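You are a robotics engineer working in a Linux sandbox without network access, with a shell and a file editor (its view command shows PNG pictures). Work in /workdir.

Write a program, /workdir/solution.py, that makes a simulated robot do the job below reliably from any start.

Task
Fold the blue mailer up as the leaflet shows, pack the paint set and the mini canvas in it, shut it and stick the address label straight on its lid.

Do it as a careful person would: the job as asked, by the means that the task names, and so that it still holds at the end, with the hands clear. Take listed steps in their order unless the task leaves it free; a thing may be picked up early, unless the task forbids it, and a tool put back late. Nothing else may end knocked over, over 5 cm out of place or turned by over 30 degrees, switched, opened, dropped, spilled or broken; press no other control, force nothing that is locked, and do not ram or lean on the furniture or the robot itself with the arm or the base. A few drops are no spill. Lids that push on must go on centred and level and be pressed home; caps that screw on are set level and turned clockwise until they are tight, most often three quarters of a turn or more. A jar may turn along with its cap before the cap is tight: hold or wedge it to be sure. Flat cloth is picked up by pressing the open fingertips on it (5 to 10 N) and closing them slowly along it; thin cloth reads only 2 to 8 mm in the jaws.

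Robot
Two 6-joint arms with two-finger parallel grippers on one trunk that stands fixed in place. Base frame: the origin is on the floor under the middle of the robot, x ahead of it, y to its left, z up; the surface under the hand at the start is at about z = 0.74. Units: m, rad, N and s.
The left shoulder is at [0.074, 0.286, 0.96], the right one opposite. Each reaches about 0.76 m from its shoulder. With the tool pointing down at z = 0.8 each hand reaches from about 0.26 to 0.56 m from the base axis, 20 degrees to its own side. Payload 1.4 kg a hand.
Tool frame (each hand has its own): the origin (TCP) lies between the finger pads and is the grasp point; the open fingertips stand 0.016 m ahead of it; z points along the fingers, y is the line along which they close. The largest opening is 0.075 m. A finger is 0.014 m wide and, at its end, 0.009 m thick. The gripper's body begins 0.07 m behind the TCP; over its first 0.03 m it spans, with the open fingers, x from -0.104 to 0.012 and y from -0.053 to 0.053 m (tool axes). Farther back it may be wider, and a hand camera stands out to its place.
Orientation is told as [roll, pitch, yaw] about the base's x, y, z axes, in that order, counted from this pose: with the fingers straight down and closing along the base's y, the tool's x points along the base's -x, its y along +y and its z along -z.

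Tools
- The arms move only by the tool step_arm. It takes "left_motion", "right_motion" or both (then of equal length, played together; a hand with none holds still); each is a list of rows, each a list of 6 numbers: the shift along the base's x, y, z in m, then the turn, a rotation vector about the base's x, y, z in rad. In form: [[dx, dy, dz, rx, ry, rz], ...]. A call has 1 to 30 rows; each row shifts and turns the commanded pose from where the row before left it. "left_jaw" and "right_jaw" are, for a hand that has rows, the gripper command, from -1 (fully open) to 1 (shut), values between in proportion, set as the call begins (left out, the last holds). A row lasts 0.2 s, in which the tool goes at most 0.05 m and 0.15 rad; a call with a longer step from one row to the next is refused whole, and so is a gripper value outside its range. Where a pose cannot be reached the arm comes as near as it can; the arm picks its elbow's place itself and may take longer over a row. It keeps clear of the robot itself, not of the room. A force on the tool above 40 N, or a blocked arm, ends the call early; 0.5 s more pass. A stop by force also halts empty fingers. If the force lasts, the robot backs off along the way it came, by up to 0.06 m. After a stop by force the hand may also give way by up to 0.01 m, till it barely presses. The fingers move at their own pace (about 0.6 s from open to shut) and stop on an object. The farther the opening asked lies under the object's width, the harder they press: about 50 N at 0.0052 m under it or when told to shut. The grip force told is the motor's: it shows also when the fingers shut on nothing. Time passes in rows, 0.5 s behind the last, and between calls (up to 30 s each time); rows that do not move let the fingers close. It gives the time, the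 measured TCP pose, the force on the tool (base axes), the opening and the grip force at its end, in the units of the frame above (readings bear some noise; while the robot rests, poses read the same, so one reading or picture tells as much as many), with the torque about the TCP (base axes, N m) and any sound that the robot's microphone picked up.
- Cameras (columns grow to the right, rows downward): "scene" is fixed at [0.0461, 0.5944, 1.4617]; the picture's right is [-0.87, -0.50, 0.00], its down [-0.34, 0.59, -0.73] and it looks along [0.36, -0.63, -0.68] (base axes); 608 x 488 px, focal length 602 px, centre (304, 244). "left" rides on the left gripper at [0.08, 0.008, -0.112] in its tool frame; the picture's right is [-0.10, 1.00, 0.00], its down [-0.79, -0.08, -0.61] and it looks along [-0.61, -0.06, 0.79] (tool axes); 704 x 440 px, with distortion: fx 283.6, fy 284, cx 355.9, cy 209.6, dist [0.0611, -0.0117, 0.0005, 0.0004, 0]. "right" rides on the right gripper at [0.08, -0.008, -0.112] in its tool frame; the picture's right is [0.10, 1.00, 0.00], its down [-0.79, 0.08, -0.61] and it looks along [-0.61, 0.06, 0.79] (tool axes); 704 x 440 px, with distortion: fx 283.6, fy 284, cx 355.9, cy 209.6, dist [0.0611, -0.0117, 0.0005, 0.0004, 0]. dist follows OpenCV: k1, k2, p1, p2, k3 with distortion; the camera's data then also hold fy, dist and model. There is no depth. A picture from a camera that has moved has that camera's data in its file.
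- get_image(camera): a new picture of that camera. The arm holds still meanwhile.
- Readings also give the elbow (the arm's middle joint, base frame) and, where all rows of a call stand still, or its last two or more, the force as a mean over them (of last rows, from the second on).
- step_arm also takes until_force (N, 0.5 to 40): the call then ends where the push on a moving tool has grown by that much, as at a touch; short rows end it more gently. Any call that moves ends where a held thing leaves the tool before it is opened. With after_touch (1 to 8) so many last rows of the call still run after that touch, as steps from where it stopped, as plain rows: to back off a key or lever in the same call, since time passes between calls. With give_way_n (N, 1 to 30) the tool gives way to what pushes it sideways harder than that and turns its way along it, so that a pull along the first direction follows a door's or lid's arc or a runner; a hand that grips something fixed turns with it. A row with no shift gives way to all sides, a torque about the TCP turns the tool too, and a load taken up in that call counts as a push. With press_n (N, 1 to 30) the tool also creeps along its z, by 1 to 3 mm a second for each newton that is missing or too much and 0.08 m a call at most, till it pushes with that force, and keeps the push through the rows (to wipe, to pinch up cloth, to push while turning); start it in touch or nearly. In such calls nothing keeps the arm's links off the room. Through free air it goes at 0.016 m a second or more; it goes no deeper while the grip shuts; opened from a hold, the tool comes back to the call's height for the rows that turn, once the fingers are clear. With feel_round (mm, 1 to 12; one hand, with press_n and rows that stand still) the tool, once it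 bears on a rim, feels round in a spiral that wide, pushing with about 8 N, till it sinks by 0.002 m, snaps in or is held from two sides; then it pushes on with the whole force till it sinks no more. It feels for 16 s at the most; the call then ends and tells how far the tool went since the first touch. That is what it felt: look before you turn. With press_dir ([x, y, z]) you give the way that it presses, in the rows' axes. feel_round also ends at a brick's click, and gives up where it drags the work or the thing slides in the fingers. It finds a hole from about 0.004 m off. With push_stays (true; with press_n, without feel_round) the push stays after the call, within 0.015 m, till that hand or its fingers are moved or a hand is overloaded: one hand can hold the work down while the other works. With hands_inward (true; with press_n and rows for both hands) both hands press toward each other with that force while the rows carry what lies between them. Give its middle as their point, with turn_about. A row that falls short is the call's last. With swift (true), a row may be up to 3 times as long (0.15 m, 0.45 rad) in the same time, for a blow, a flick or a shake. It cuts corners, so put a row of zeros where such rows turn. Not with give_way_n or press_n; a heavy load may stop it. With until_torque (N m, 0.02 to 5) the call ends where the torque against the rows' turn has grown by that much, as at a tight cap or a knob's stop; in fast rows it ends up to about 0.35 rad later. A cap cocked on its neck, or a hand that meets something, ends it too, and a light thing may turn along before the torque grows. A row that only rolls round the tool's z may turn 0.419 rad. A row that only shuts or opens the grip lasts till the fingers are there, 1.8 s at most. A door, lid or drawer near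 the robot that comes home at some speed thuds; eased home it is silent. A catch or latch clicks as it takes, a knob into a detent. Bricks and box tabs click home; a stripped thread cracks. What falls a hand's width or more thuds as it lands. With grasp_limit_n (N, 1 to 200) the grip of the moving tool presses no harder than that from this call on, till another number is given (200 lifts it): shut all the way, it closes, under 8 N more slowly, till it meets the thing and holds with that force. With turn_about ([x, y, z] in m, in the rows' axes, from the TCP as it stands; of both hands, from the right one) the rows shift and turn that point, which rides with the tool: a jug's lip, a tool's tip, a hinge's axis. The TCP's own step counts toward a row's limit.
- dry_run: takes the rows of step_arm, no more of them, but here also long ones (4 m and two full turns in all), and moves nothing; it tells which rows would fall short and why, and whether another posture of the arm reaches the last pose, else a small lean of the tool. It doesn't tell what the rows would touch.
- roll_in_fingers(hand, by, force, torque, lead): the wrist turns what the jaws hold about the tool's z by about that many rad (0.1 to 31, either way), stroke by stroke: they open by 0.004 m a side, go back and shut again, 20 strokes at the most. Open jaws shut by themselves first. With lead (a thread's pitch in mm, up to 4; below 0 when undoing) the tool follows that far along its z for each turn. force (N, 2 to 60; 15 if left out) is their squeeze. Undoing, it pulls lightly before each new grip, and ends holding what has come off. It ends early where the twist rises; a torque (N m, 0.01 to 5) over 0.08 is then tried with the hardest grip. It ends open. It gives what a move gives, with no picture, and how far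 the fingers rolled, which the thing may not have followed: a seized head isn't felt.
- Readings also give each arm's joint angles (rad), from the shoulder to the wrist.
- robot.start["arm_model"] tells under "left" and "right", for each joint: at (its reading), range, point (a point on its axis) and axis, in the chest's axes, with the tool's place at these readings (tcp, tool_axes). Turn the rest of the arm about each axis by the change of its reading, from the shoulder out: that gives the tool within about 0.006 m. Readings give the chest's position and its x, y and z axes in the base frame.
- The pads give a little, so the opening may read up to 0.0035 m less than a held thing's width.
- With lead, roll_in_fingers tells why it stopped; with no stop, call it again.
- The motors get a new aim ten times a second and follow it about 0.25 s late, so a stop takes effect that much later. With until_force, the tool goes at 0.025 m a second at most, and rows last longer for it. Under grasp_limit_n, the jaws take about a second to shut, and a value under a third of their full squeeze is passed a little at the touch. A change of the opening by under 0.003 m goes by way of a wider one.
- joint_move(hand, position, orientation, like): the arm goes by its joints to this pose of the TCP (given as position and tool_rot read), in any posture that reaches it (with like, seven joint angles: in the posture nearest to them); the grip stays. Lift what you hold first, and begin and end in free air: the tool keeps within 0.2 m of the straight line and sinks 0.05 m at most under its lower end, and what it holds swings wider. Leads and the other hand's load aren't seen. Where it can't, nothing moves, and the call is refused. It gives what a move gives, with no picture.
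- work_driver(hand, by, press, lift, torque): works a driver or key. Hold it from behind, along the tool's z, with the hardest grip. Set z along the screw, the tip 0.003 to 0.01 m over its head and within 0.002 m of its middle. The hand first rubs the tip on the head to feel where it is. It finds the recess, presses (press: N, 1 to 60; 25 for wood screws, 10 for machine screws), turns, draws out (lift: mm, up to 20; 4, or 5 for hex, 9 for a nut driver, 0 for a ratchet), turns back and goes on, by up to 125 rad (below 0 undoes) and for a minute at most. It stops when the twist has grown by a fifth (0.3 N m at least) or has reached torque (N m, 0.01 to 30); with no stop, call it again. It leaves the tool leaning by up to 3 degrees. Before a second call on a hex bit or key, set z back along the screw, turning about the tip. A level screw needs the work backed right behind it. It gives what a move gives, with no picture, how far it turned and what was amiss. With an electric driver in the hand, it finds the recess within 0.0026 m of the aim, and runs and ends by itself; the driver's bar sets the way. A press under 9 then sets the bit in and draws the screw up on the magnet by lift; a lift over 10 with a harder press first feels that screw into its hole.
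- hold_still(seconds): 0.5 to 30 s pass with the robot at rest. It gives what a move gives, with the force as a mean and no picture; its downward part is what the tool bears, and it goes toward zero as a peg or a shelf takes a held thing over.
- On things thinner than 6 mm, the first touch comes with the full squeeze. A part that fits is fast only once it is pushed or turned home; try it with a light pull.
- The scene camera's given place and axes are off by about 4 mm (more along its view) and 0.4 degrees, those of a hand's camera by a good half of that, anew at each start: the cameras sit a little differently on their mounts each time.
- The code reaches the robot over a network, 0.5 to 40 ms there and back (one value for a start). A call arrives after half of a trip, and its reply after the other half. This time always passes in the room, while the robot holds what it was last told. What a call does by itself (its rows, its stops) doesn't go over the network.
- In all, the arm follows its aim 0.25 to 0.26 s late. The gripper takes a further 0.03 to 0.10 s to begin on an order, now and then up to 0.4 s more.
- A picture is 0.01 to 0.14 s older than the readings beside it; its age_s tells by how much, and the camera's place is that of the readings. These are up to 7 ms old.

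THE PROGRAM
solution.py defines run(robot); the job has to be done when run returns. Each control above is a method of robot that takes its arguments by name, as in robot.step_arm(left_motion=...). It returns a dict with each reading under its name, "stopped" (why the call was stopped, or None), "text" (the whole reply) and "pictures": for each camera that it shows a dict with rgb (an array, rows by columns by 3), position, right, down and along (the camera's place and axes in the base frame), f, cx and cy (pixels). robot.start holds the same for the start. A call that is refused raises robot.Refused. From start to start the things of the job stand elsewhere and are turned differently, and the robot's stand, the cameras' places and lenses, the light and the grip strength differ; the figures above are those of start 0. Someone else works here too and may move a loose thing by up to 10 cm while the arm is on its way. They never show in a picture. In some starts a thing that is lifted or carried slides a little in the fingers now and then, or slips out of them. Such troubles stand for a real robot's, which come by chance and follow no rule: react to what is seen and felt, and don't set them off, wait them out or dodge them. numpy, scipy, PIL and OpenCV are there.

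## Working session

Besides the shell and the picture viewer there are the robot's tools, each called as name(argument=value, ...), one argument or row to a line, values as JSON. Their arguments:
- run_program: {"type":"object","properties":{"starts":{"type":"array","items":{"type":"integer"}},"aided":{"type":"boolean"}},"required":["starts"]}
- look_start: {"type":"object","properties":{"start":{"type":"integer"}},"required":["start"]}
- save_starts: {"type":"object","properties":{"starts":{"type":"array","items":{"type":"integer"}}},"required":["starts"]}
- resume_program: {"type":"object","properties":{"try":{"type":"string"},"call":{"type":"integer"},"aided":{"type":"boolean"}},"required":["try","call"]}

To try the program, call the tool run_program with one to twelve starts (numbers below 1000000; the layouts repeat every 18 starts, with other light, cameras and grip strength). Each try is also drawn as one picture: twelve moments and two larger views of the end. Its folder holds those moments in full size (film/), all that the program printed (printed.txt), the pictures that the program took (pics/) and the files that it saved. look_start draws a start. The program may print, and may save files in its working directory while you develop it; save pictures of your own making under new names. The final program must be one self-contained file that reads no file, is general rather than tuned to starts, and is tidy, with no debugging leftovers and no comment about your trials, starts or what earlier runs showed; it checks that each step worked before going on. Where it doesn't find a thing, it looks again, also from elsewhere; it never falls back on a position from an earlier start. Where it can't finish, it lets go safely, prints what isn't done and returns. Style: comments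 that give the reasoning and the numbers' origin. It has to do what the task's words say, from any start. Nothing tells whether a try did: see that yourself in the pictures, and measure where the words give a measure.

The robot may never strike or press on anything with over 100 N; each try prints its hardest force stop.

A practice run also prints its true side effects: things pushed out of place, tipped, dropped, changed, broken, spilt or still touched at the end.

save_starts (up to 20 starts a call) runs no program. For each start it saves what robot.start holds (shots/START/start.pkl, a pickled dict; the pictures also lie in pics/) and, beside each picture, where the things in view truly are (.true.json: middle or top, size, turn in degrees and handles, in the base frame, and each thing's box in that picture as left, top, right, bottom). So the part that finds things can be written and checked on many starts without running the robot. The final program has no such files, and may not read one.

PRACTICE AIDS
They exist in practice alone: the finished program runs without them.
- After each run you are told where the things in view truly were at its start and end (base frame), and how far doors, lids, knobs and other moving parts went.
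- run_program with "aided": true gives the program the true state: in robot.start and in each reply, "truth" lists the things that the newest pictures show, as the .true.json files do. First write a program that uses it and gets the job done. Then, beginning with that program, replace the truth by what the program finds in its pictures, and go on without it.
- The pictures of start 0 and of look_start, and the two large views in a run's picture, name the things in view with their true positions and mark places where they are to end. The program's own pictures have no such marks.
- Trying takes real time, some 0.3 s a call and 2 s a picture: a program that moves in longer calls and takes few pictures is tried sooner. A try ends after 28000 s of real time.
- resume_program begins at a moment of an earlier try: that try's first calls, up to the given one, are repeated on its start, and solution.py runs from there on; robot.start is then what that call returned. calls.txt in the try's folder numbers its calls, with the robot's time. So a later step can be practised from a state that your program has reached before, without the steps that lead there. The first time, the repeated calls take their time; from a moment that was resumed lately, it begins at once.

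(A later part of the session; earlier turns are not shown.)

```bash
cd /workdir; cat src/fold.py
```

```text
def straddle(crease, inner, lean, width, flip):
    """The hand with its jaws across a crease: the inner pad's tip at (outward, up), leaning inward by lean degrees."""
    R = rot(-math.radians(lean) * EY)
    return crease @ tool(np.array([inner[0], 0, inner[1]]) + R[:, 0] * width / 2, -R[:, 2], flip * R[:, 0])


def standing(crease, at, lean, width, flip, above=0.0):
    """The same with the inner finger standing on the card; as it leans it rolls onto its tip's far corner."""
    turn, thick = math.radians(lean), 0.0076
    inner = (at - thick * (1 - math.cos(turn)), CARD / 2 + above + thick * max(0, math.sin(turn)))
    return straddle(crease, inner, lean, width, flip)


APPROACH = np.array([pose([0, 0, -d]) for d in (0.008, 0.02, 0.04, 0.06)])
SLANTS = [(0, 0)] + list(itertools.product(range(0, 360, 30), (12, 24, 35)))


def floor_holds(m, states, spots, slants=SLANTS, facings=range(0, 360, 45), graze=0.0):
    """Ways to hold the mailer down with shut fingertips, clear of the panels in all these states."""
    keys = list(itertools.product(spots, slants, facings))
    return clear_holds(m, states, keys, [m.touching(*spot, m.leaning(*slant, facing), 1) for spot, slant, facing in keys], 0.1, graze)


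def wall_holds(m, states, side, places, slants, facings=range(0, 360, 45)):
    """The same on top of a locked side wall."""
    keys = list(itertools.product(places, slants, facings))
    return clear_holds(m, states, keys, [standing_on(m.at("floor", side * 85, v, HEIGHT), m.leaning(*slant, facing))
                                         for v, slant, facing in keys], 0.04)


def rim_holds(m, states, places):
    """The same on the outer edge of either side wall, clear of the lid as it comes down between them."""
    keys = [((side, v), (90 - side * (90 + turn), lean), facing) for side, v, turn, lean, facing
            in itertools.product((1, -1), places, (-35, 0, 35), (15, 28), range(0, 360, 45))]
    return clear_holds(m, states, keys, [with_tip(m.at("floor", side * 89, v, HEIGHT), m.leaning(*slant, facing))
                                         for (side, v), slant, facing in keys], 0.05, 0.002)


def standing_on(point, axes):
    """The tool pose with the lowest part of the shut fingertips on a point."""
    corners = (FINGER_EDGES[:4] - TIP * EZ) @ axes.T
    weights = np.exp(-corners[:, 2] / 0.001)
    return with_tip(point - np.r_[weights @ corners[:, :2] / weights.sum(), corners[:, 2].min()], axes)


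def clear_holds(m, states, keys, poses, approach, graze=0.0):
    poses = np.array(poses)
    above = poses @ pose([0, 0, -approach])
    gap = np.min([state.gap(placed(poses, upper(SHUT_HAND, 0.012))) + graze for state in states]
                 + [m.gap(placed(poses @ pose([0, 0, -d]), SHUT_HAND)) for d in np.linspace(0.3, 1, 3) * approach], 0)
    return [Way([A, T], SHUT_HAND, key, key[1][1] * 1e-4 + max(0, 0.009 - g), presses=True)
            for A, T, key, g in zip(above, poses, keys, gap) if g > 0.005]


class Crease(Step):
    """Folds a flap of the flat blank with one hand.

    One finger holds the card down at the crease, the other takes the flap's cut edge by friction, and the hand
    rocks. Each stroke leaves the flap steeper, until the edge slides up the pad and the jaws shut on the flap.
    """
    ROCK = 42   # less gains too little a stroke against the card's spring-back

    def __init__(self, flap, length, places, goal=None, enough=57):
        self.flap, self.length, self.places, self.goal, self.enough = flap, length / 1000, places, goal, enough
        self.name = f"crease the {flap if isinstance(flap, str) else flap[0]} flap"
        self.end = ("inner", flap[1]) if flap[0] == "top" else flap

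    def done(self, m, tries):
        return m.slope(self.end) > (83 if self.goal and tries < 3 else self.enough)

    def states(self, m):
        return [m, m.folded({self.flap: 90})]

    def ways(self, m):
        ways = []
        for along, flip in itertools.product(self.places, (1, -1)):
            C = m.crease(self.flap, along)
            poses = [standing(C, -0.01, 0, 0.075, flip, 0.075), standing(C, -0.004, 0, 0.075, flip),
                     standing(C, -0.004, self.ROCK, 0.075, flip), standing(C, -0.004, self.ROCK, 0, flip),
                     standing(C, -0.004, 0, 0, flip)]
            if self.goal:
                poses += [standing(C, -0.048, 47, 0.05, flip), standing(C, -0.048, 0, 0.075, flip)]
            balls = [placed(T, upper(OPEN_HAND if k < 3 else SHUT_HAND, 0.03)) for k, T in enumerate(poses)]
            if m.gap(np.vstack(balls), [self.flap, self.end]) > 0.006:
                ways.append(Way(poses, OPEN_HAND, (along, flip)))
        self.support = [1000 * apply(m.crease(self.flap, along), [out, 0, 0])[:2]
                        for along in self.places for out in (-0.015, 0.02)]
        return ways

    def run(self, bench, arm, way, *_):
        station, idle = bench.mailer.T, 0
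        # On the flat card the outer finger must reach down to the table, 3 mm under the inner one.
        dip = -3.5
        bench.travel(arm, station @ way.poses[0], 0.075)
        while (rest := bench.mailer.slope(self.end)) <= self.enough:
            before = bench.mailer.crease(self.flap, way.how[0])
            self.stroke(bench, arm, *way.how, dip if rest < 8 else 0)
            bench.look(arm)
            if bench.mailer.slope(self.end) < rest + 3:
                idle += 1
                # If the card has slid, the inner finger didn't hold it; if not, the outer one passed over its edge.
                dip += 2.5 if (inv(before) @ bench.mailer.crease(self.flap, way.how[0]))[0, 3] < -0.005 else -2
            if idle > 2 or np.linalg.norm((bench.mailer.T - station)[:3, 3]) > 0.035:
                raise Trouble("a flap doesn't stay up")
        if self.goal:
            self.fold_over(bench, arm, *way.how)
        bench.rig.move({arm: shifted(arm.aim, 0.075 * EZ)}, speed=0.15)
        if self.goal:
            bench.look(arm)

    def stroke(self, bench, arm, along, flip, lean):
        rig, rest = bench.rig, bench.mailer.slope(self.end)
        C = Mailer(bench.mailer.T).crease(self.flap, along)

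        def aim(lean, width, force=0, above=0.0, at=-0.004, rise=0.0):
            T = standing(C, at, lean, width, flip, above) @ pose([0, 0, -rise])
            return arm.loaded(T, -force * EZ, apply(C, [at - 0.004, 0, CARD / 2]) if lean >= 0 else None)

        def rise(width):
            """A stiff flap's edge may stick on the pad as the jaws close, so the hand rises with it."""
            height = math.sqrt(max(0, self.length ** 2 - width ** 2)) - self.length * math.sin(math.radians(rest))
            return max(0, height) if steep and self.end == self.flap else 0

        def rock(width, force, rise=0.0):
            rig.move({arm: [aim(lean, width - 0.00012 * lean * (width > 0.01), force, rise=rise)
                            for lean in np.linspace(0, self.ROCK, 6)]}, speed=0.06)

        # Under 33 degrees, the friction angle of pad and card, the edge can't slide up the pad.
        steep = rest > 34
        width = self.length * math.cos(math.radians(rest)) + 0.004
        wide = min(0.075, width + 0.012)
        at = -0.004 - (wide - width) / 2
        rig.move({arm: aim(lean, wide, 0, 0.008, at)}, speed=0.15, jaws={arm: wide})
        rig.settle(arm)
        rig.move({arm: [aim(lean, wide, 0, -0.002, at), aim(lean, wide, 14, 0, at)]}, speed=0.08)
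        for _ in range(6):
            ask, before = min(width, arm.opening) - 0.012, arm.opening
            middle = (width + ask) / 2 if steep else width
            rig.play({arm: [aim(lean, middle, 14 if steep else 16, rise=rise(middle))] * 2}, {arm: ask},
                     grasp_limit_n=16 if steep else 11)
            width = min(width + 0.004, arm.opening)
            if width < 0.7 * self.length or (arm.opening > before - 0.003 and arm.squeeze > 7):
                break
        if width < 0.7 * self.length and rest > 15:
            for width in np.linspace(width, 0, 4)[1:]:
                rig.play({arm: [aim(0, max(width, CARD), 10, at=-0.004 if width else -0.002, rise=rise(width))] * 2},
                         {arm: width}, grasp_limit_n=25)
            high = max(0, rise(0) - 0.004)
            rock(CARD, 10 if high else 14, high)
            rig.move({arm: [aim(20, CARD, 8, rise=high), aim(0, CARD, 2, rise=high)]}, speed=0.1)
            rig.play({arm: [aim(0, 0.075, 0, high + above, -0.0375) for above in (0.002, 0.008, 0.008)]}, {arm: 0.075})
        elif width < 0.7 * self.length:
            rig.move({arm: [aim(0, width, 0, 0.008)] * 3}, jaws={arm: 0.075})
        else:
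            rock(width, 19)
            rig.play({arm: [aim(self.ROCK, (arm.opening + 0.075) / 2, 10)] + [aim(self.ROCK, 0.075, 5)] * 2},
                     {arm: 0.075})
            rig.move({arm: [aim(self.ROCK, 0.075, 0, 0.004), aim(self.ROCK / 2, 0.075, 0, 0.006),
                            aim(0, 0.075, 0, 0.008)]}, speed=0.1)

    def fold_over(self, bench, arm, along, flip):
        """The inner finger holds the card down farther in, and the outer one pushes the flap over toward it."""
        rig, C = bench.rig, bench.mailer.crease(self.flap, along)
        rest = math.radians(bench.mailer.angles[self.flap])
        at = -min(0.052, 0.07 - self.length * math.cos(rest))
        hinge, lever = np.array([at - 0.0076, CARD / 2]), 0.7 * self.length
        span = np.ptp(PANELS[self.flap][3] @ np.abs(PANELS[self.flap][2][1::-1]))

        def aim(angle):
            """The outer fingertip on the flap; the inner one keeps pressing with 11 N besides."""
            turn = math.radians(angle)
            normal = np.array([-math.sin(turn), math.cos(turn)])
            tip = lever * np.array([math.cos(turn), math.sin(turn)]) - CARD / 2 * normal
            chord = tip - hinge
            width = np.linalg.norm(chord) - 0.0076
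            T = standing(C, at, math.degrees(math.atan2(chord[1], chord[0])), width, flip)
            down = max(0, -normal[1]) * crease_moment(span, angle) / lever
            force = max(17, 11 + down)
            x, z = hinge + chord * down / force
            return arm.loaded(T, -force * EZ, apply(C, [x, 0, z])), width

        rig.move({arm: [standing(C, at, 0, 0.075, flip, 0.008), standing(C, at, 0, 0.075, flip, -0.002),
                        arm.loaded(standing(C, at, 0, 0.075, flip), -14 * EZ)]}, speed=0.08, jaws={arm: 0.075})
        for angle in np.arange(self.goal, 80, -12)[::-1]:
            T, width = aim(angle)
            rig.move({arm: T}, speed=0.08, jaws={arm: width}, grasp_limit_n=40)
        rig.wait(10)
        debug_look(bench, arm, 'held')
        for angle in (self.goal - 20, 120, 100):
            T, width = aim(angle)
            rig.move({arm: T}, speed=0.1, jaws={arm: width})
        rig.move({arm: standing(C, at, 5, 0.075, flip, 0.005)}, speed=0.1, jaws={arm: 0.075})


class BackWall(Step):
    """Lifts the lid by its flap, takes hold of the lid itself and pushes the back wall over with it."""
    name = "fold the back wall"
    support = [(0, 0), (0, 49), (0, -30)]
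    LIFT = [(0, 90), (20, 68), (40, 46), (60, 24), (80, 0)]                # back wall, tuck flap
    PUSH = np.array([(80, 0), (92, -20), (105, -40), (120, -68), (138, -98), (150, -112), (170, -128)])   # back wall, lid
    GOAL = 154

    def done(self, m, tries):
        return m.angles["back"] > 62

    def pushed(self, m, angle):
        return m.folded({"back": angle, "lid": np.interp(angle, *self.PUSH.T), "tuck": 0})

    def states(self, m):
        return [m.folded({"back": b, "lid": 0, "tuck": t}) for b, t in self.LIFT] + [
            self.pushed(m, 110), self.pushed(m, self.GOAL), m.folded({"back": 76, "lid": -48, "tuck": 15})]

    def holds(self, m):
        # Only a slot is left between the two walls, so the fingers stand with their thin way across it.
        slants = [(math.degrees(math.atan2(v, u)), math.hypot(u, v)) for u in (-20, -10, 0, 10, 20) for v in (0, -4)]
        return floor_holds(m, self.states(m), [("floor", u, v) for u in (-45, -25, 0, 25, 45) for v in (-17, -20)], slants,
                           (0, 180), 0.006)

    def ways(self, m):
        ways = []
        for u, flip, tilt in itertools.product((-25, 25), (1, -1), (0, -20, 20)):
            first = m.grasping("tuck", u, 210, flip, tilt)
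            lift = [m.folded({"back": b, "lid": 0, "tuck": t}).grasping("tuck", u, 210, flip, tilt) for b, t in self.LIFT]
            push = [self.on_lid(m, b, u, 182, flip, tilt, bias) for b, bias in ((80, 22), (110, 0), (self.GOAL, 0))]
            last = self.released(m, u, 182, flip, tilt)
            poses = [shifted(first, -0.06 * first[:3, 2]), first] + lift[::2] + push + [shifted(last, -0.085 * last[:3, 2])]
            if self.pushed(m, 110).gap(placed(push[1], AJAR_HAND), ["lid", "tuck"]) > 0.004:
                ways.append(Way(poses, AJAR_HAND, (u, flip, tilt), abs(tilt) * 1e-4))
        return ways

    def released(self, m, u, v, flip, tilt):
        return m.folded({"back": 88, "lid": -50}).grasping("lid", u, v, flip, tilt)

    def on_lid(self, m, angle, u, v, flip, tilt, bias=0):
        """The grasp on the lid; bias turns the hand so that it bends the lid backward."""
        m = self.pushed(m, angle)
        return turn_about(m.at("lid", 0, v + 10), m.way("lid", -1, 0, 0), math.radians(bias)) @ m.grasping(
            "lid", u, v, flip, tilt)

    def run(self, bench, arm, way, holder, hold):
        rig, m = bench.rig, bench.mailer
        u, *how = way.how
        bench.press(holder, hold, 16)
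        bench.travel(arm, m.T @ way.poses[0], 0.03)
        rig.move({arm: m.T @ way.poses[1]}, speed=0.1)
        rig.grip({arm: 0}, grasp_limit_n=200)
        rig.move({arm: [m.folded({"back": b, "lid": 0, "tuck": t}).grasping("tuck", u, 210, *how)
                        for b, t in self.LIFT]}, speed=0.1)
        rig.grip({arm: 0.008})
        rig.move({arm: self.on_lid(m, 80, u, 182, *how)}, speed=0.06)
        rig.grip({arm: 0})
        wall = 0.0592

        def tips():
            return apply(inv(m.crease("back")), tip_of(arm.now()))[[0, 2]]

        depth = np.linalg.norm(tips()) - wall + 0.001
        v = 108.2 + 1000 * depth

        def wall_angle():
            bend = math.acos(np.clip((tips() @ tips() - wall ** 2 - depth ** 2) / (2 * wall * depth), -1, 1))
            return math.degrees(math.atan2(*tips()[::-1]) + math.atan2(depth * math.sin(bend), wall + depth * math.cos(bend)))

        def aim(angle, bias=0):
            """With the load that the two creases put on the hand."""
            now = self.pushed(m, angle)
            bend = -now.angles["lid"]
            twist = crease_moment(0.157, bend)
            push = (crease_moment(0.17, angle) + twist) / wall * now.way("back", 0, 0, 1)
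            return arm.loaded(self.on_lid(m, angle, u, v, *how, bias), 0.7 * push, now.at("lid", u, 108.2),
                              0.7 * twist * now.way("lid", -1, 0, 0))

        # Wall and lid are in line and could give either way: pull them taut and bend the lid back first.
        taut = -0.004 * self.on_lid(m, 80, u, v, *how)[:3, 2]
        rig.move({arm: [shifted(self.on_lid(m, 80, u, v, *how, bias), taut) for bias in (0, 22)]}, speed=0.08)
        angle = 122
        rig.move({arm: [aim(92, 18), aim(105, 10), aim(angle, 3)]}, speed=0.06)
        for _ in range(6):
            if wall_angle() > self.GOAL - 1.5:
                break
            angle = min(angle + 0.8 * (self.GOAL - wall_angle()), 170)
            rig.move({arm: [aim(angle)] * 2}, speed=0.06)
        rig.wait(10)
        debug_look(bench, arm, "back", angle, wall_angle())
        rig.move({arm: [self.on_lid(m, angle, u, v, *how) for angle in (130, 110)]
                  + [self.released(m, u, v, *how)]}, speed=0.08)
        rig.grip({arm: 0.02})
        rig.move({arm: shifted(arm.aim, -0.085 * arm.aim[:3, 2])}, speed=0.15)
        bench.let_go(holder)
        bench.look(arm)


def side_holds(m, states, side):
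    """Holds at the far end from the side that is being worked on."""
    slants = [(0, 0)] + [(90 + side * (90 + turn), lean) for turn in (-50, 0, 50) for lean in (14, 26)]
    if m.angles["outer", -side] < 8:
        return floor_holds(m, states, [(("outer", -side), -side * 118, 0)], slants)
    if m.locked(-side):
        return wall_holds(m, states, -side, (-15, 15), slants)
    return floor_holds(m, states, [("floor", -side * 45, -5)], slants)


class Ear(Step):
    """Pinches an ear from above and turns it round its upright crease, so that its wall bears no load."""
    OUT, UP, GOAL, LET_GO = 31, 29, 136, 80   # mm from the ear's crease and from its wall's; degrees

    def __init__(self, wall, side):
        self.ear, self.side, self.name = (wall + " ear", side), side, f"turn a {wall} ear in"
        self.upward = np.array([0, 1 if wall == "back" else -1, 0])

    def done(self, m, tries):
        return m.angles[self.ear] > 62

    def pinching(self, m, angle, flip, tilt):
        F = m.folded({self.ear: angle}).frame(self.ear)
        tip = apply(F, (self.side * (85 + self.OUT) * EX + (49 + self.UP) * self.upward + 1.5 * EZ) / 1000)
        lean = math.radians(tilt)
        return tool(tip, -F[:3, :3] @ (math.cos(lean) * self.upward + math.sin(lean) * self.side * EX), flip * F[:3, 2])

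    def holds(self, m):
        return side_holds(m, [m], self.side)

    def ways(self, m):
        ways, rest = [], m.angles[self.ear]
        for ahead, flip, tilt in itertools.product((0, 35), (1, -1), (0, -7, -14, 8, 18)):
            # The open jaws may start ahead of the ear, which saves the wrist some of its turn.
            first, width = max(rest, ahead), 0.022 + 0.07 * math.tan(math.radians(max(0, ahead - rest)))
            poses = np.array([self.pinching(m, angle, flip, tilt) for angle in np.linspace(first, self.GOAL, 5)])
            last = self.pinching(m, self.LET_GO, flip, tilt)
            gap = min(m.gap(placed(poses[0] @ np.r_[[np.eye(4)], APPROACH], hand_shape(min(width, 0.075))), [self.ear]).min(),
                      m.gap(placed(poses, SHUT_HAND), [self.ear]).min() + 0.005)
            if gap > 0.003 and width < 0.085:
                poses = [poses[0] @ pose([0, 0, -0.05]), *poses, last @ pose([0, 0, -0.05])]
                ways.append(Way(poses, AJAR_HAND, (first, width, flip, tilt),
                                max(0, 0.008 - gap) + 1e-4 * abs(tilt) + 5e-5 * ahead))
        return ways

    def run(self, bench, arm, way, holder, hold):
        rig, m = bench.rig, bench.mailer
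        first, width, *how = way.how
        bench.press(holder, hold, 14)
        bench.travel(arm, m.T @ way.poses[0], width)
        rig.move({arm: m.T @ way.poses[1]}, speed=0.1)
        rig.grip({arm: 0}, grasp_limit_n=200)
        if not 0.001 < arm.opening < 0.006:
            raise Trouble("the jaws missed the ear")
        twist = crease_moment(0.054, self.GOAL) * m.crease(self.ear)[:3, 1]
        rig.move({arm: [self.pinching(m, angle, *how) for angle in np.linspace(first, self.GOAL - 15, 6)]
                  + [arm.loaded(self.pinching(m, self.GOAL, *how), np.zeros(3), torque=-twist)]}, speed=0.08)
        rig.wait(8)
        debug_look(bench, arm, 'ear')
        rig.move({arm: [self.pinching(m, angle, *how) for angle in np.linspace(self.GOAL, self.LET_GO, 4)]}, speed=0.08)
        rig.grip({arm: 0.022})
        rig.move({arm: m.T @ way.poses[-1]}, speed=0.15)
        bench.let_go(holder)
        bench.look(arm)


def with_side(m, side, outer, slope):
    """The mailer with an outer wall at one angle and the inner wall at another slope."""
    # The two creases beside the narrow strip on top share the bend.
    top = (slope - outer) / 2
    return m.folded({("outer", side): outer, ("top", side): top, ("inner", side): slope - outer - top})


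class OuterWall(Step):
    """Lifts an outer wall off the table by its inner wall, so that a finger gets under it."""
    name = "raise a side wall"
    LIFT = [(0, 80), (20, 88), (40, 98), (60, 110), (82, 122)]   # outer wall, slope of the inner wall

    def __init__(self, side):
        self.side = side

    def done(self, m, tries):
        return m.angles["outer", self.side] > 25

    def states(self, m):
        return [m, with_side(m, self.side, *self.LIFT[-1])]

    def holds(self, m):
        return side_holds(m, self.states(m), self.side)

    def ways(self, m):
        ways, inner = [], ("inner", self.side)
        for v, flip, tilt in itertools.product((-15, 15), (1, -1), (0, -20, 20)):
            states = [with_side(m, self.side, *at) for at in [(0, 65)] + self.LIFT + [(40, 90)]]
            poses = [state.grasping(inner, self.side * 188, v, flip, tilt) for state in states]
            poses = np.array([poses[0] @ pose([0, 0, -0.05])] + poses + [poses[-1] @ pose([0, 0, -0.05])])
            own = [(part, self.side) for part in ("outer", "top", "inner")]
            gap = min(m.gap(placed(poses, AJAR_HAND), own).min(), m.gap(placed(poses[:2], OPEN_HAND), own).min())
            if gap > 0.006:
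                ways.append(Way(poses, AJAR_HAND, (v, flip, tilt), abs(tilt) * 1e-4))
        return ways

    def run(self, bench, arm, way, holder, hold):
        rig, poses = bench.rig, list(bench.mailer.T @ way.poses)
        bench.press(holder, hold, 16)
        bench.travel(arm, poses[0], 0.075)
        rig.move({arm: poses[1]}, speed=0.1)
        rig.play({arm: [arm.aim] * 8}, {arm: 0}, grasp_limit_n=40)
        rig.move({arm: poses[2:-2]}, speed=0.08)
        rig.move({arm: poses[-2]}, speed=0.1)
        rig.grip({arm: 0.03})
        rig.move({arm: poses[-1]}, speed=0.15)
        bench.let_go(holder)
        bench.look(arm)


class RollOver(Step):
    """One finger tips the inner wall over, the other gets under the outer wall, and the jaws shut on both."""
    name = "roll a side wall over"
    REACH = 40   # mm down the inner wall that its finger pushes
    # Outer wall, slope of the inner wall, the wrist's lean outward.
    CLOSE = [(54, 152, 45), (80, 165, 40), (90, 185, 28), (90, 205, 22), (90, 225, 15), (90, 245, 8), (90, 270, 0)]

    def __init__(self, side):
        self.side = side

    def done(self, m, tries):
        return m.locked(self.side)

    def states(self, m):
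        return [m, with_side(m, self.side, 90, 180)]

    def holds(self, m):
        return side_holds(m, self.states(m), self.side)

    def jaws(self, m, v, flip, tilt, outer, slope, lean, width=None):
        """The hand's pose and opening with one finger on the inner wall and the other at the outer wall."""
        s = self.side
        m = with_side(m, s, outer, slope)
        R = m.crease(("outer", s))[:3, :3] @ rot(math.radians(lean) * EY)
        out, up, face = R[:, 0], R[:, 2], m.way(("inner", s), 0, 0, -1)
        tip = m.at(("inner", s), s * (154.1 + self.REACH), v, 0) + 0.0076 * max(0, out @ face) * face
        if width is None:
            wall = np.array([m.at(("outer", s), s * u, v, 0) - tip for u in np.linspace(100, 148.8, 25)])
            width = (wall @ out)[wall @ up >= min(0, (wall @ up).max())].max()
        return tool(tip + out * width / 2, -rot(math.radians(tilt) * out) @ up, flip * out), width

    def stroke(self, m, *how):
        outer, slope = m.angles["outer", self.side], m.slope(("inner", self.side))
        width = self.jaws(m, *how, outer + 8, 135, 45)[1] + 0.005
        keys = [(outer, min(slope, 135) - 22, 45, width), (outer + 8, 135, 45, width)]
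        return [self.jaws(m, *how, *key) for key in keys + [key for key in self.CLOSE if key[0] > outer + 8]]

    def ways(self, m):
        ways = []
        own = [(part, self.side) for part in ("outer", "top", "inner", "front ear", "back ear")]
        for how in itertools.product((-18, 0, 18), (1, -1), (0, -15, 15)):
            stroke = self.stroke(m, *how)
            poses = [T for T, _ in stroke]
            gap = min(m.gap(placed(T, hand_shape(width)), own) for T, width in stroke)
            if gap > 0.003:
                poses = [poses[0] @ pose([0, 0, -0.03])] + poses + [poses[-1] @ pose([0, 0, -0.06])]
                ways.append(Way(poses, hand_shape(0.045), how, max(0, 0.008 - gap) + 1e-4 * abs(how[2])))
        return ways

    def run(self, bench, arm, way, holder, hold):
        rig, m = bench.rig, bench.mailer
        stroke = self.stroke(m, *way.how)
        bench.press(holder, hold, 16)
        bench.travel(arm, m.T @ way.poses[0], stroke[0][1])
        for T, width in stroke[:-1]:
            rig.move({arm: T}, speed=0.08, jaws={arm: width}, grasp_limit_n=25)
        self.lock(bench, arm, stroke[-1][0], holder)
        rig.grip({arm: 0.03})
        rig.move({arm: m.T @ way.poses[-1]}, speed=0.1)
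        bench.let_go(holder)
        bench.look(arm)

    def lock(self, bench, arm, T, holder):
        rig, clicks = bench.rig, bench.rig.clicks
        debug_look(bench, arm, '245')
        rig.move({arm: shifted(T, 0.01 * EZ)}, speed=0.05, jaws={arm: 0.02})
        for force in (10, 16):
            rig.move({arm: shifted(T, 0.01 * EZ)}, speed=0.05, jaws={arm: 0.02})
            rig.play({arm: [arm.aim] * 8}, {arm: 0}, grasp_limit_n=force)
            debug_look(bench, arm, 'sq', force)
            rig.move({arm: arm.loaded(T, -1.3 * force * EZ)}, speed=0.02)
            debug_look(bench, arm, 'down')
            if rig.clicks > clicks:
                return
        rig.move({arm: T}, speed=0.05, jaws={arm: 0.011})
        m = bench.mailer = with_side(bench.mailer, self.side, 90, 270)
        mine = arm.kin.shape(T, hand_shape(0.011))
        slants = [(0, 0)] + list(itertools.product(range(0, 360, 30), (15, 30, 45)))
        best = (TIGHT, None)
        for v, slant, facing in itertools.product((-32, -18, 18, 32), slants, range(0, 360, 30)):
            P = standing_on(m.at("floor", self.side * 82.5, v, HEIGHT + 1), m.leaning(*slant, facing))
            if min(holder.room(P), holder.room(P @ pose([0, 0, -0.04]))) > 0.008:
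                balls = holder.kin.shape(P, SHUT_HAND)
                gap = min(gap_between(mine, balls) - 0.006, bench.room.gap(balls), m.gap(placed(P, upper(SHUT_HAND, 0.012))), 0.015)
                if gap - slant[1] * 1e-4 > best[0]:
                    best = (gap - slant[1] * 1e-4, P, (v, slant, facing))
        debug('helper', best[0], best[2:])
        if best[1] is not None:
            P = best[1]
            bench.let_go(holder)
            bench.travel(holder, P @ pose([0, 0, -0.04]))
            holder.retreat = [P @ pose([0, 0, -0.04])]
            rig.move({holder: shifted(P, 0.004 * EZ)}, speed=0.05)
            for force in (8, 16, 24):
                rig.move({holder: [holder.loaded(shifted(P, -0.002 * EZ), -force * EZ)] * 3}, speed=0.02)
                debug_look(bench, holder, 'press', force)
                if rig.clicks > clicks:
                    break
```

```bash
cd /workdir; cat src/bench.py src/plan.py
```

```text
class Bench:
    """The robot with what it knows of the table and the mailer."""

    def __init__(self, rig):
        self.rig, self.arms = rig, list(rig.arms.values())
        self.room, self.mailer = Room.unseen(), Mailer(np.eye(4))
        self.things = *self.goods, self.label = loose_things()

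    def survey(self):
        blank, views = calibrate(self)
        self.mailer = Mailer(blank)
        for thing in self.things:
            if thing.find(views) < 0.35:
                raise Trouble(f"the {thing.name} isn't to be seen")
        self.room = Room.mapped(views, blank, [thing.box() for thing in self.things])
        self.note_things()

    def note_things(self, without=None):
        self.room.set_things([thing.box() for thing in self.things if thing is not without and not thing.packed])

    def other(self, arm):
        return self.rig.right if arm is self.rig.left else self.rig.left

    def clear(self, arm, poses, shape):
        """The clearance of each pose from the room, the robot and the mailer."""
        balls = arm.kin.shape(np.array(poses), shape)
        other = self.other(arm)
        beside = other.kin.shape(other.aim, hand_shape(other.opening))
        return np.min([self.room.gap(balls), self.mailer.gap(balls), [gap_between(b, beside) for b in balls]], 0)

    def travel(self, arm, target, width=None):
        """To a pose through free air: by the joints, lifted and drawn back as far as it takes."""
        kin, shape = arm.kin, np.vstack([hand_shape(max(arm.opening, width or 0)), arm.load])
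        command, end = arm.solve(target)
        if kin.margin(end) < 0:
            raise Trouble(f"the {arm.hand} hand can't reach {np.round(target[:3, 3], 3)}")
        start = kin.posture(arm.command)
        start = arm.q if np.isnan(start).any() else start
        share = np.linspace(0, 1, 21)
        joints = start + share[:, None] * (end - start)
        direct = [kin.forward(q)[0] for q in joints]
        corrections = np.array([between(arm.aim @ inv(direct[0]), target @ inv(command), s) for s in share])
        bulge = np.minimum(1, 5 * np.minimum(share, 1 - share))
        best = (-np.inf, None)
        for up, back, out in DETOURS:
            bent = kin.posture(np.array([shifted(T, b * np.array([-back, arm.side * out, up]))
                                         for b, T in zip(bulge, direct)]))
            if np.isnan(bent).any():
                continue
            bent = np.clip(bent, np.minimum(joints, kin.range[:, 0] + 0.06), np.maximum(joints, kin.range[:, 1] - 0.06))
            path = np.array([kin.forward(q)[0] for q in bent])
            gaps = self.clear(arm, corrections @ path, shape)
            spare = (gaps - np.minimum(0.02, np.interp(share, [0, 0.2, 0.8, 1], [gaps[0], 0.02, 0.02, gaps[-1]]))).min()
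            if spare > best[0] + 0.002 and bent[1:-1, 2].min() > 0.5:
                best = (spare, path)
            if best[0] > -0.002:
                break
        if best[0] < -0.018:
            raise Trouble(f"the {arm.hand} hand finds no free way")
        rows = [arm.correction(kin.posture(T)) @ T for T in thinned(best[1], 0.25)[:-1]]
        self.rig.play({arm: rows + [target]}, None if width is None else {arm: width})
        self.rig.settle(arm)

    def park(self, *arms):
        for arm in arms or self.arms:
            if np.linalg.norm(arm.aim - parked(arm)) > 0.01:
                self.travel(arm, parked(arm))

    def slide(self, arm, way, stations):
        """Takes hold of the mailer and slides it through some stations."""
        rig, start, width = self.rig, stations[0], way.how[1]
        above, grasp = way.poses
        self.park(self.other(arm))
        self.travel(arm, start @ above, width)
        rig.move({arm: start @ grasp}, speed=0.1)
        if way.presses:
            rig.move({arm: arm.loaded(start @ grasp, -8 * EZ)}, speed=0.05)
            rig.play({arm: [arm.loaded(T, -8 * EZ) for T in thinned([S @ grasp for S in stations], 0.08)]})
            self.mailer = self.mailer.moved(arm.now() @ inv(grasp))
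        else:
            rig.grip({arm: 0}, grasp_limit_n=30)
            if 0.001 < arm.opening < 0.013:
                rig.play({arm: thinned([shifted(S @ grasp, 0.006 * EZ) for S in stations] + [stations[-1] @ grasp], 0.12)})
                self.mailer = self.mailer.moved(stations[-1])
            rig.grip({arm: width})
        rig.move({arm: self.mailer.T @ above}, speed=0.15)

    def arrange(self, steps):
        """Slides the mailer, if need be, to where one of some steps can be done; gives that step and its plan."""
        for attempt in range(8):
            choices = [Choice(step, self) for step in steps]
            here, step = max(((c.best(0), c.step) for c in choices), key=lambda o: o[0][0])
            if here[0] > (GOOD if attempt == 0 else 0.009):
                return step, here[1:]
            routes = Routes(self)
            reached = np.flatnonzero(np.isfinite(routes.cost))
            # A sample of the stations will do; it is densest near by.
            odds = np.random.default_rng(attempt).random(len(reached)) * (routes.cost[reached] + 20)
            reached = reached[np.argsort(np.where(reached == routes.first, 0, odds))[:2500]]
            for choice in choices:
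                choice.weigh(routes.stations[reached])
            # A station counts by the steps that it serves well, less the trouble of getting there.
            worth = lambda value: np.where(value > TIGHT, np.minimum(value / (1.5 * GOOD), 1) ** 2, 0)
            total = lambda worths: worths.max(0) + 0.25 * worths.sum(0)
            hope = total(np.array([worth(c.value) for c in choices])) - routes.cost[reached] / 300
            best = (-np.inf, None, None)
            for k in np.argsort(-hope)[:400]:
                if hope[k] < best[0] + 0.03:
                    break
                values = np.array([c.best(k)[0] for c in choices])
                score = total(worth(values)) - routes.cost[reached[k]] / 300
                if values.max() > TIGHT and score > best[0]:
                    best = (score, reached[k], values)
            if best[1] is None:
                if self.make_room(0.25):
                    continue
                raise Trouble("there is no room to " + steps[0].name)
            if best[1] == routes.first:
                return step, here[1:]
            debug('station', routes.stations[best[1]][:2, 3], round(math.degrees(yaw_of(routes.stations[best[1]]))), best[2] * 1000, routes.cost[best[1]])
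            (arm, way), stations, _ = routes.first_stroke(best[1])
            try:
                self.slide(arm, way, stations)
            except Trouble as trouble:
                debug('!!', trouble)
                self.withdraw(arm)
            self.look(arm)
        raise Trouble("the mailer can't be brought into place to " + steps[0].name)

    def do(self, steps):
        """Does some steps in the order that their places suggest, each until the mailer shows that it has worked."""
        tries = dict.fromkeys(steps, 0)
        while steps := [step for step in steps if not step.done(self.mailer, tries[step])]:
            step = max(steps, key=tries.get)
            if tries[step] >= 5:
                raise Trouble("it didn't work to " + step.name)
            step, (arm, way, holder, hold) = self.arrange(steps)
            debug('--', step.name, arm.hand, way.how, hold and hold.how)
            tries[step] += 1
            step.failures += ((arm, way.how, self.mailer.T),)
            try:
                if holder is None:
                    self.park(self.other(arm))
                step.run(self, arm, way, holder, hold)
            except Trouble as trouble:
                debug('!!', trouble)
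                self.withdraw(arm, self.other(arm))
                self.look(arm)

    def grasps_on(self, thing):
        """For each arm and tilt of the hand with which a thing can be picked up: the clearance and the grasp."""
        self.note_things(without=thing)
        found = {}
        for arm, tilt, flip in itertools.product(self.arms, (0, -12, 12, -24, 24, -36, 36), (1, -1)):
            G = thing.T @ thing.grasp(flip, tilt)
            way = Way([shifted(G, 0.075 * EZ), G], hand_shape(2 * thing.half[1] + 0.02), None)
            gap = min(way.clearance(arm, np.eye(4)[None], self.room, True)[0],
                      self.mailer.gap(placed(way.poses, upper(way.shape, 0.006))).min() + 0.004)
            if gap > found.get((arm, tilt), (TIGHT,))[0]:
                found[arm, tilt] = (gap, G)
        self.note_things()
        return found

    def carry(self, thing, arm, flip, tilt, goal, lift):
        """Picks a thing up and sets it down at goal, coming down from lift above it."""
        rig, width = self.rig, 2 * thing.half[1]
        _, G = self.grasps_on(thing).get((arm, tilt), (0, None))
        if G is None:
            raise Trouble(f"the {thing.name} can't be got at")
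        self.travel(arm, shifted(G, 0.075 * EZ), min(0.075, width + 0.024))
        before = thing.T
        self.find_again(thing, arm)
        change = inv(before) @ thing.T
        change = change @ pose(axes=rot(np.pi * (change[0, 0] < 0) * EZ))
        if np.linalg.norm(change[:3, 3]) > 0.015 or abs(yaw_of(change)) > 0.15:
            raise Trouble(f"the {thing.name} has been moved")
        G = before @ change @ inv(before) @ G
        rig.move({arm: [shifted(G, 0.04 * EZ), G]}, speed=0.1)
        rig.play({arm: [arm.aim] * 5}, {arm: 0}, grasp_limit_n=30)
        held = lambda: abs(arm.opening - width + 0.001) < 0.004
        try:
            if held():
                rig.move({arm: shifted(G, 0.075 * EZ)}, speed=0.12)
            if held():
                arm.load = placed(inv(G) @ thing.T, np.pad(np.vstack([thing.outline, thing.outline / 2]), ((0, 0), (0, 2))))
                self.note_things(without=thing)
                G = goal @ thing.grasp(flip, tilt)
                self.travel(arm, shifted(G, lift * EZ))
            if held():
                rig.move({arm: [shifted(G, 0.015 * EZ)]}, speed=0.1)
                rig.move({arm: G}, speed=0.04)
            if not held():
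                raise Trouble(f"the {thing.name} isn't in the hand")
            rig.grip({arm: width + 0.008})
            rig.move({arm: shifted(G, lift * EZ)}, speed=0.12)
            thing.T = goal
        finally:
            arm.load = arm.load[:0]
            self.find_again(thing, arm)

    def move_aside(self, thing):
        """Carries a thing that is in the way to the edge of where the hands reach."""
        thing.moved_aside = True
        for _ in range(3):
            grasps = self.grasps_on(thing)
            self.note_things(without=thing)
            places = np.array([on_table(x, y, yaw) for x, y, yaw in itertools.product(
                np.arange(0.22, 0.56, 0.02), np.arange(-0.6, 0.6, 0.02), np.radians(np.arange(0, 180, 30)))])
            rim = np.pad(np.vstack([thing.outline * 1.3, thing.outline * [0, 1.8]]), ((0, 0), (0, 2)))
            spots = placed(places, rim)
            free = np.minimum(self.room.gap(spots, "card"), self.mailer.gap(spots) - 0.03)
            places = places[self.room.bears(spots) & (free > 0.02)]
            # The mailer is worked on midway between the shoulders.
            far = np.minimum(np.abs(places[:, 1, 3] + 0.05), 0.42) - 0.1 * np.linalg.norm(places[:, :2, 3] - thing.T[:2, 3], axis=1)
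            best = (-np.inf,)
            for ((arm, tilt), (gap, _)), flip in itertools.product(grasps.items(), (1, -1)):
                G = thing.grasp(flip, tilt)
                gaps = Way([shifted(G, 0.075 * EZ), G], OPEN_HAND, None).clearance(arm, places, self.room, True)
                worth = np.where(gaps > GOOD, far + 5 * min(gap, GOOD) + np.minimum(gaps, 0.03) - 5e-4 * abs(tilt), -np.inf)
                if len(worth) and worth.max() > best[0]:
                    best = (worth.max(), arm, flip, tilt, places[worth.argmax()])
            self.note_things()
            if len(best) == 1:
                return
            debug('aside', thing.name, thing.T[:2, 3], best[1].hand, best[2:4], best[4][:2, 3])
            try:
                self.park(self.other(best[1]))
                return self.carry(thing, *best[1:], 0.075)
            except Trouble as trouble:
                debug('!!', trouble)
                self.withdraw(best[1])

    def make_room(self, within):
        """Moves the thing aside that is nearest to the mailer, if any is within some distance."""
        gaps = {thing: self.mailer.gap(placed(thing.T, np.pad(along_outline(thing.outline, 0.01), ((0, 0), (0, 1)))))
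                for thing in self.goods if not thing.moved_aside and not thing.packed}
        near = [thing for thing in sorted(gaps, key=gaps.get) if gaps[thing] < within]
        for thing in near[:1]:
            self.move_aside(thing)
        return bool(near)

    def withdraw(self, *arms):
        """Lets go and draws the hands back out the way their fingers point, as far as they can."""
        for arm in arms:
            if arm.aim[2, 3] < TABLE + 0.2:
                with contextlib.suppress(Trouble):
                    self.rig.move({arm: arm.now()}, speed=0.1)
                    if 0.001 < arm.opening < 0.03:
                        self.rig.grip({arm: 0.03})
                options = [shifted(arm.aim, length * unit(up * EZ - arm.aim[:3, 2]))
                           for length in (0.08, 0.05, 0.02) for up in (0, 1, 10)]
                with contextlib.suppress(Trouble, StopIteration):
                    self.rig.move({arm: next(T for T in options if arm.room(T) > 0.002)}, speed=0.1)

    def press(self, arm, hold, force):
        """Holds the mailer down with shut fingertips."""
        above, T = self.mailer.T @ hold.poses
        other = self.other(arm)
        if min(gap_between(arm.kin.shape(P, SHUT_HAND), other.kin.shape(other.aim, OPEN_HAND)) for P in (above, T)) < 0.04:
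            self.park(other)
        self.travel(arm, above, 0)
        self.rig.move({arm: shifted(T, -0.012 * T[:3, 2])}, speed=0.15)
        self.rig.move({arm: [shifted(T, -0.003 * EZ), arm.loaded(T, -force * EZ)]}, speed=0.06)
        arm.retreat = [T, above]

    def let_go(self, arm):
        self.rig.move({arm: arm.retreat}, speed=0.15)


# Ways round: how far up, back to the robot and out to the arm's own side; the shortest first.
DETOURS = sorted(itertools.product((0, 0.03, 0.06, 0.1, 0.15), (0, 0.04, 0.08, -0.04), (0, 0.06, 0.12)),
                 key=np.linalg.norm)


def thinned(poses, speed):
    """Rows at a steady speed along closely spaced poses."""
    length = np.cumsum([0] + [rows_between(A, B, speed) + 1e-6 for A, B in zip(poses, poses[1:])])
    places = np.interp(np.linspace(0, length[-1], math.ceil(length[-1]) + 1)[1:], length, np.arange(len(poses)))
    return [between(poses[min(int(s), len(poses) - 2)], poses[min(int(s), len(poses) - 2) + 1],
                    s - min(int(s), len(poses) - 2)) for s in places]


class Room:
    """The table and how far each point above it is from the things that stand there."""
    CELL = 0.007
    CORNER = np.array([0.0, -0.77, TABLE])
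    SHAPE, LEVELS = (130, 220), 80

    def __init__(self, heights, table):
        self.heights, self.table = heights, table
        points = self.cells()[:, :, None] + (np.arange(self.LEVELS) * self.CELL)[:, None] * EZ
        plate = trunk_distance(points)
        # What else each kind of thing must keep off: a hand that works alone has the other arm parked beside it.
        # The shelf's size includes the margin that the robot keeps with its hands, which the card doesn't need.
        self.robot = {"card": plate + 0.012, "hand": plate} | {
            hand: np.minimum(plate, box_distance(points, pose([0.19, -side * 0.41, 1.17]), [0.18, 0.085, 0.21]))
            for hand, side in zip(HANDS, (1, -1))}
        self.set_things([])

    @classmethod
    def unseen(cls):
        """The room before it is mapped: the table's loose things are up to 0.08 m high, leaflets stand at its back."""
        x = cls.cells()[..., 0]
        return cls(np.clip(3 * (x - 0.48), 0.08, 0.35), x > 0)

    @classmethod
    def mapped(cls, views, blank, boxes):
        """From pictures of the table with the flat blank and some known loose things on it."""
        cells = cls.cells()
        wood, free = [camera.shows("wood") for camera in views], [1 - camera.hidden for camera in views]

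        def shows_table(z):
            """Whether about half of the pictures show the table behind each cell at this height."""
            seen, in_view = (sum(table_map(camera, np.float32(image), cls.CELL, cls.CORNER[:2], cls.SHAPE, TABLE + z)
                                 for camera, image in zip(views, images)) for images in (wood, free))
            return seen > np.maximum(0.9, 0.42 * in_view)

        bare = ndimage.binary_opening(shows_table(0), np.ones((3, 3)))
        # The table is square to the robot; its front and its left end are where most of the wood stops.
        rows, columns = np.flatnonzero(bare.sum(1) > 25), np.flatnonzero(bare.sum(0) > 15)
        table = np.zeros(cls.SHAPE, bool)
        table[rows[0] + 1:, :columns[-1]] = True
        flat = apply(inv(blank), cells)
        known = bare | ~table | np.array([[cv2.pointPolygonTest(OUTLINE.astype(np.float32), p[:2], True) > -0.012
                                           for p in row] for row in flat])
        for T, half in boxes:
            known |= (np.abs(apply(inv(T), cells))[..., :2] < half[:2] + 0.012 + half[2]).all(-1)
        known = ~ndimage.binary_opening(~known, np.ones((3, 3)), border_value=1)
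        # Where no table shows past a thing, it is a leaflet, which leans back by 1 in 3.
        behind = cells[..., 0] - np.maximum.accumulate(np.where(known, cells[..., 0], 0), 0)
        heights = np.where(known, 0, np.minimum(0.01 + 3 * behind, 0.4))
        for z in np.arange(0.22, 0.01, -0.02):
            heights[~known & shows_table(z)] = z
        return cls(heights, table)

    @classmethod
    def cells(cls):
        return np.dstack([*(np.indices(cls.SHAPE) * cls.CELL + cls.CORNER[:2, None, None]), np.full(cls.SHAPE, TABLE)])

    def set_things(self, boxes):
        """Adds loose things, each a pose and its half sizes, to what stands fixed."""
        heights = self.heights.copy()
        for T, half in boxes:
            under = (np.abs(apply(inv(T), self.cells()))[..., :2] < half[:2]).all(-1)
            heights[under] = np.maximum(heights[under], T[2, 3] + half[2] - TABLE)
        free = (np.arange(self.LEVELS) + 0.5) * self.CELL > heights[..., None]
        field = (ndimage.distance_transform_edt(free) - 0.5) * self.CELL
        self.fields = {kind: np.minimum(field, near).astype(np.float32).ravel() for kind, near in self.robot.items()}

    def index(self, points, axis):
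        cell = ((points[..., axis] - self.CORNER[axis]) / self.CELL + 0.5).astype(np.int32)
        return np.clip(cell, 0, (*self.SHAPE, self.LEVELS)[axis] - 1)

    def gap(self, balls, kind="hand"):
        flat = (self.index(balls, 0) * self.SHAPE[1] + self.index(balls, 1)) * self.LEVELS + self.index(balls, 2)
        return (self.fields[kind][flat] - balls[..., 3]).min(-1)

    def bears(self, points):
        return self.table[self.index(points, 0), self.index(points, 1)].all(-1)


# A clearance of GOOD covers what the arms' calibration and their sag leave open; under TIGHT nothing is tried.
GOOD, TIGHT = 0.014, 0.005


class Way:
    """One hand's part in a step: key poses in the mailer's frame, the first of them in free air."""

    def __init__(self, poses, shape, how, cost=0.0, presses=False, only=None):
        self.poses, self.shape, self.how, self.cost = np.array(poses), shape, how, cost
        self.presses = presses   # on the card, so that the table must be under its last pose
        self.only = only         # the arm that it is for, if not for both

    def clearance(self, arm, stations, room, alone):
        T = stations[:, None] @ self.poses
        gap = np.where((room.bears(T[:, -1:, :3, 3]) | (not self.presses)) & (self.only in (None, arm)), 1.0, -1.0)
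        for k in range(len(self.poses)):
            ok = gap > TIGHT
            gap[ok] = np.minimum(gap[ok], arm.reach(T[ok, k]))
        for k in range(len(self.poses)):
            ok = gap > TIGHT
            balls = arm.kin.shape(T[ok, k], self.shape[OUTERMOST])
            gap[ok] = np.minimum(gap[ok], room.gap(balls, arm.hand if alone else "hand"))
        return gap


class Step:
    """Something to be done to the mailer. It offers ways for the working hand and for one that holds."""
    name = ""
    support = [(0, 0)]   # places on the blank (mm) that need the table under them
    failures = ()        # the arm, the way and the station of each try that didn't work

    def ways(self, m):
        raise NotImplementedError

    def holds(self, m):
        return None

    def states(self, m):
        return [m]


class Choice:
    """The best way of doing a step, for each of many places of the mailer (stations)."""

    def __init__(self, step, bench):
        self.step, self.m, self.room, self.arms = step, bench.mailer.own(), bench.room, bench.arms
        self.ways, self.holds = step.ways(self.m), step.holds(self.m)
        self.weigh(bench.mailer.T[None])

    def weigh(self, stations):
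        step, m, room, self.stations = self.step, self.m, self.room, stations
        self.space = np.where(room.bears(placed(stations, np.pad(step.support, ((0, 0), (0, 2))) / 1000)), 1.0, -1.0)
        for state in step.states(m):
            # The card may come nearer to things than a hand may: where it lies is known better.
            self.space = np.minimum(self.space, mailer_gap(state, stations, room) + 0.008)
        self.work = self.values(self.ways, self.space > TIGHT, room, self.holds is None)
        for arm, how, T in step.failures:
            # What has failed at about this station is left as a last resort, and that arm is trusted less there.
            near = np.linalg.norm((stations - T)[:, :2] @ [[0.1, 0], [0, 0], [0, 0], [0, 1]], axis=(1, 2)) < 0.04
            share = np.where(near, np.array([[0.15 if way.how == how else 0.7] for way in self.ways] or 1), 1)
            values = self.work[self.arms.index(arm)]
            values[:] = np.minimum(values, TIGHT + share * (values - TIGHT))
        self.value = self.work.max((0, 1))
        if self.holds is not None:
            self.hold = self.values(self.holds, self.value > TIGHT, room, False)
            self.value = np.minimum(self.work.max(1), self.hold.max(1)[::-1]).max(0)

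    def values(self, ways, wanted, room, alone):
        """Clearance less cost, by arm, way and station."""
        out = np.full((2, max(1, len(ways)), len(wanted)), -1.0)
        for (a, arm), (w, way) in itertools.product(enumerate(self.arms), enumerate(ways)):
            gap = np.minimum(way.clearance(arm, self.stations[wanted], room, alone), self.space[wanted])
            out[a, w, wanted] = np.minimum(gap, 2 * GOOD) - way.cost
        return out

    def best(self, k):
        """At one station: the value, the working arm and its way, the holding arm and its way."""
        best = (-1.0, None, None, None, None)
        S = self.stations[k]
        for flat in np.argsort(-self.work[..., k], None)[:12]:
            a, w = np.unravel_index(flat, self.work.shape[:2])
            value = self.work[a, w, k]
            if value <= max(best[0], TIGHT):
                break
            arm, way, other = self.arms[a], self.ways[w], self.arms[1 - a]
            if self.holds is None:
                return value, arm, way, None, None
            swept = cKDTree(arm.kin.shape(S @ way.poses, way.shape)[:, :-7, :3].reshape(-1, 3))
            wrist = arm.kin.shape(S @ way.poses, way.shape)
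            wrist = wrist[wrist[..., 3] > 0.01]
            for h in np.argsort(-self.hold[1 - a, :, k])[:40]:
                if self.hold[1 - a, h, k] <= max(best[0], TIGHT):
                    break
                balls = other.kin.shape(S @ self.holds[h].poses[-1], SHUT_HAND)
                apart = min((swept.query(balls[:, :3])[0] - balls[:, 3]).min() - 0.007, gap_between(wrist, balls))
                both = min(value, self.hold[1 - a, h, k], apart)
                if both > best[0]:
                    best = (both, arm, way, other, self.holds[h])
        return best


def mailer_gap(m, stations, room):
    """How far the mailer is from the things on the table, and from the robot, at each station."""
    gaps, rims = [], m.rims()
    for part in np.array_split(stations, len(stations) // 2000 + 1):
        gaps.append(room.gap(placed(part, rims), "card"))
    return np.concatenate(gaps)


def handles(m):
    """Holds by which the mailer can be slid about: on standing flaps and walls, or with both fingertips on the card."""
    spots = [("front", u, -84) for u in (-35, 35)] + [("tuck", 0, 232)]
    spots += [(("inner", s), s * 188, 0) for s in (1, -1)] + [(("wing", s), s * 104, 160) for s in (1, -1)]
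    spots = [(name, u, v) for name, u, v in spots if 55 < m.slope(name) < 110 and m.at(name, u, v)[2] < 0.075]
    spots += [(("outer", s), s * 125, -10) for s in (1, -1) if m.locked(s)]
    ways = []
    for (name, u, v), flip, tilt in itertools.product(spots, (1, -1), (0, -20, 20) if len(spots) < 4 else (0,)):
        # The jaws come down nearer to upright than the flap stands, and turn it that far.
        turn = np.clip(88 - m.slope(name), -8, 18)
        G, own = m.folded({name: m.angles[name] + turn}).grasping(name, u, v, flip, tilt), [name]
        if name[0] == "outer":
            G, own = shifted(G, 0.0034 * m.way(name, 0, 0, 1)), [key for key in PANELS if key[1] == name[1]]
        poses, width = [shifted(G, -0.055 * G[:3, 2]), G], 0.028 + 0.001 * abs(turn)
        if m.gap(placed(np.array(poses), hand_shape(width)), own).min() > 0.005:
            # A pull on the front wall could bend it open again while nothing holds it.
            ways.append(Way(poses, hand_shape(width), (name, width), abs(tilt) * 1e-4 + 0.002 * (name == "front")))
    if not ways:
        shut = m.slope("lid") > 170
        for name, v in [("lid", 156)] if shut else [("floor", 0), ("lid", 156)] if m.angles["back"] < 10 else []:
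            for facing in range(0, 360, 90):
                G = with_tip(m.at(name, 0, v, 0 if shut else 3), m.leaning(0, 0, facing))
                ways.append(Way([shifted(G, 0.04 * EZ), G], OPEN_HAND, (name, 0.065), presses=True))
    return ways


class Routes:
    """The stations that the mailer can be slid to, with what it takes to get there."""
    STEP = (0.015, 0.015, math.radians(7.5))
    REGRASP = 25   # as costly as so many steps

    def __init__(self, bench):
        m, room = bench.mailer.own(), bench.room
        here = np.r_[bench.mailer.T[:2, 3], yaw_of(bench.mailer.T)]
        spans = [np.arange(min(0, round((low - at) / step)), max(0, round((high - at) / step)) + 1)
                 for at, step, low, high in zip(here, self.STEP, (0.2, -0.34), (0.54, 0.22))] + [np.arange(48)]
        index = np.stack(np.meshgrid(*spans, indexing="ij"), -1)
        places = here + index.reshape(-1, 3) * self.STEP
        stations = np.array([on_table(0, 0, yaw) for yaw in places[:48, 2]])[index[..., 2].ravel()]
        stations[:, :2, 3] = places[:, :2]
        first = np.flatnonzero(~index.reshape(-1, 3).any(1))[0]
        gap = mailer_gap(m, stations, room)
        middle = placed(stations, np.array([[0, 0.02, 0, 0], [0, 0.06, 0, 0]]))
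        free = (gap >= min(0.004, gap[first])) & room.bears(middle)
        free[first] = True
        number = np.where(free, np.cumsum(free) - 1, -1).reshape(index.shape[:3])
        self.stations, self.gap, self.first, n = stations[free], gap[free], number.ravel()[first], free.sum()
        self.grasps = [(arm, way) for arm in bench.rig.arms.values() for way in handles(m)]
        # One layer of the graph for the mailer let go, and one for each grasp.
        padded = np.pad(number, ((1, 1), (1, 1), (0, 0)), constant_values=-1)
        steps = [(np.roll(padded, d, (0, 1, 2))[1:-1, 1:-1][number >= 0], np.linalg.norm(d))
                 for d in itertools.product((-1, 0, 1), repeat=3) if d > (0, 0, 0)]
        near = np.clip(1 - self.gap / 0.015, 0, 2) * 6
        edges = [(np.zeros(0, int),) * 3]
        for layer, (arm, way) in enumerate(self.grasps, 1):
            reach = way.clearance(arm, self.stations, room, True)
            ok = reach > 0.01
            a = np.flatnonzero(ok)
            edges.append((a, a + layer * n, self.REGRASP * (0.5 + 100 * way.cost) + 0 * a))
            for b, length in steps:
                a = np.flatnonzero(ok & (b >= 0) & ok[b])
                edges.append((a + layer * n, b[a] + layer * n, length * (1 + near[a] + near[b[a]])))
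        a, b, cost = map(np.concatenate, zip(*edges))
        graph = sparse.csr_matrix((cost, (a, b)), shape=(n * (len(self.grasps) + 1),) * 2)
        cost, self.before = dijkstra(graph, False, self.first, True)
        self.cost = cost[:n]

    def first_stroke(self, goal):
        """The grasp and the stations of the first part of the way to a station, and whether that is all of it."""
        nodes, n = [goal], len(self.stations)
        while nodes[-1] != self.first:
            nodes.append(self.before[nodes[-1]])
        stroke = list(itertools.takewhile(lambda node: node >= n, nodes[-2::-1]))
        return self.grasps[stroke[0] // n - 1], self.stations[np.array(stroke) % n], len(stroke) == len(nodes) - 2
```

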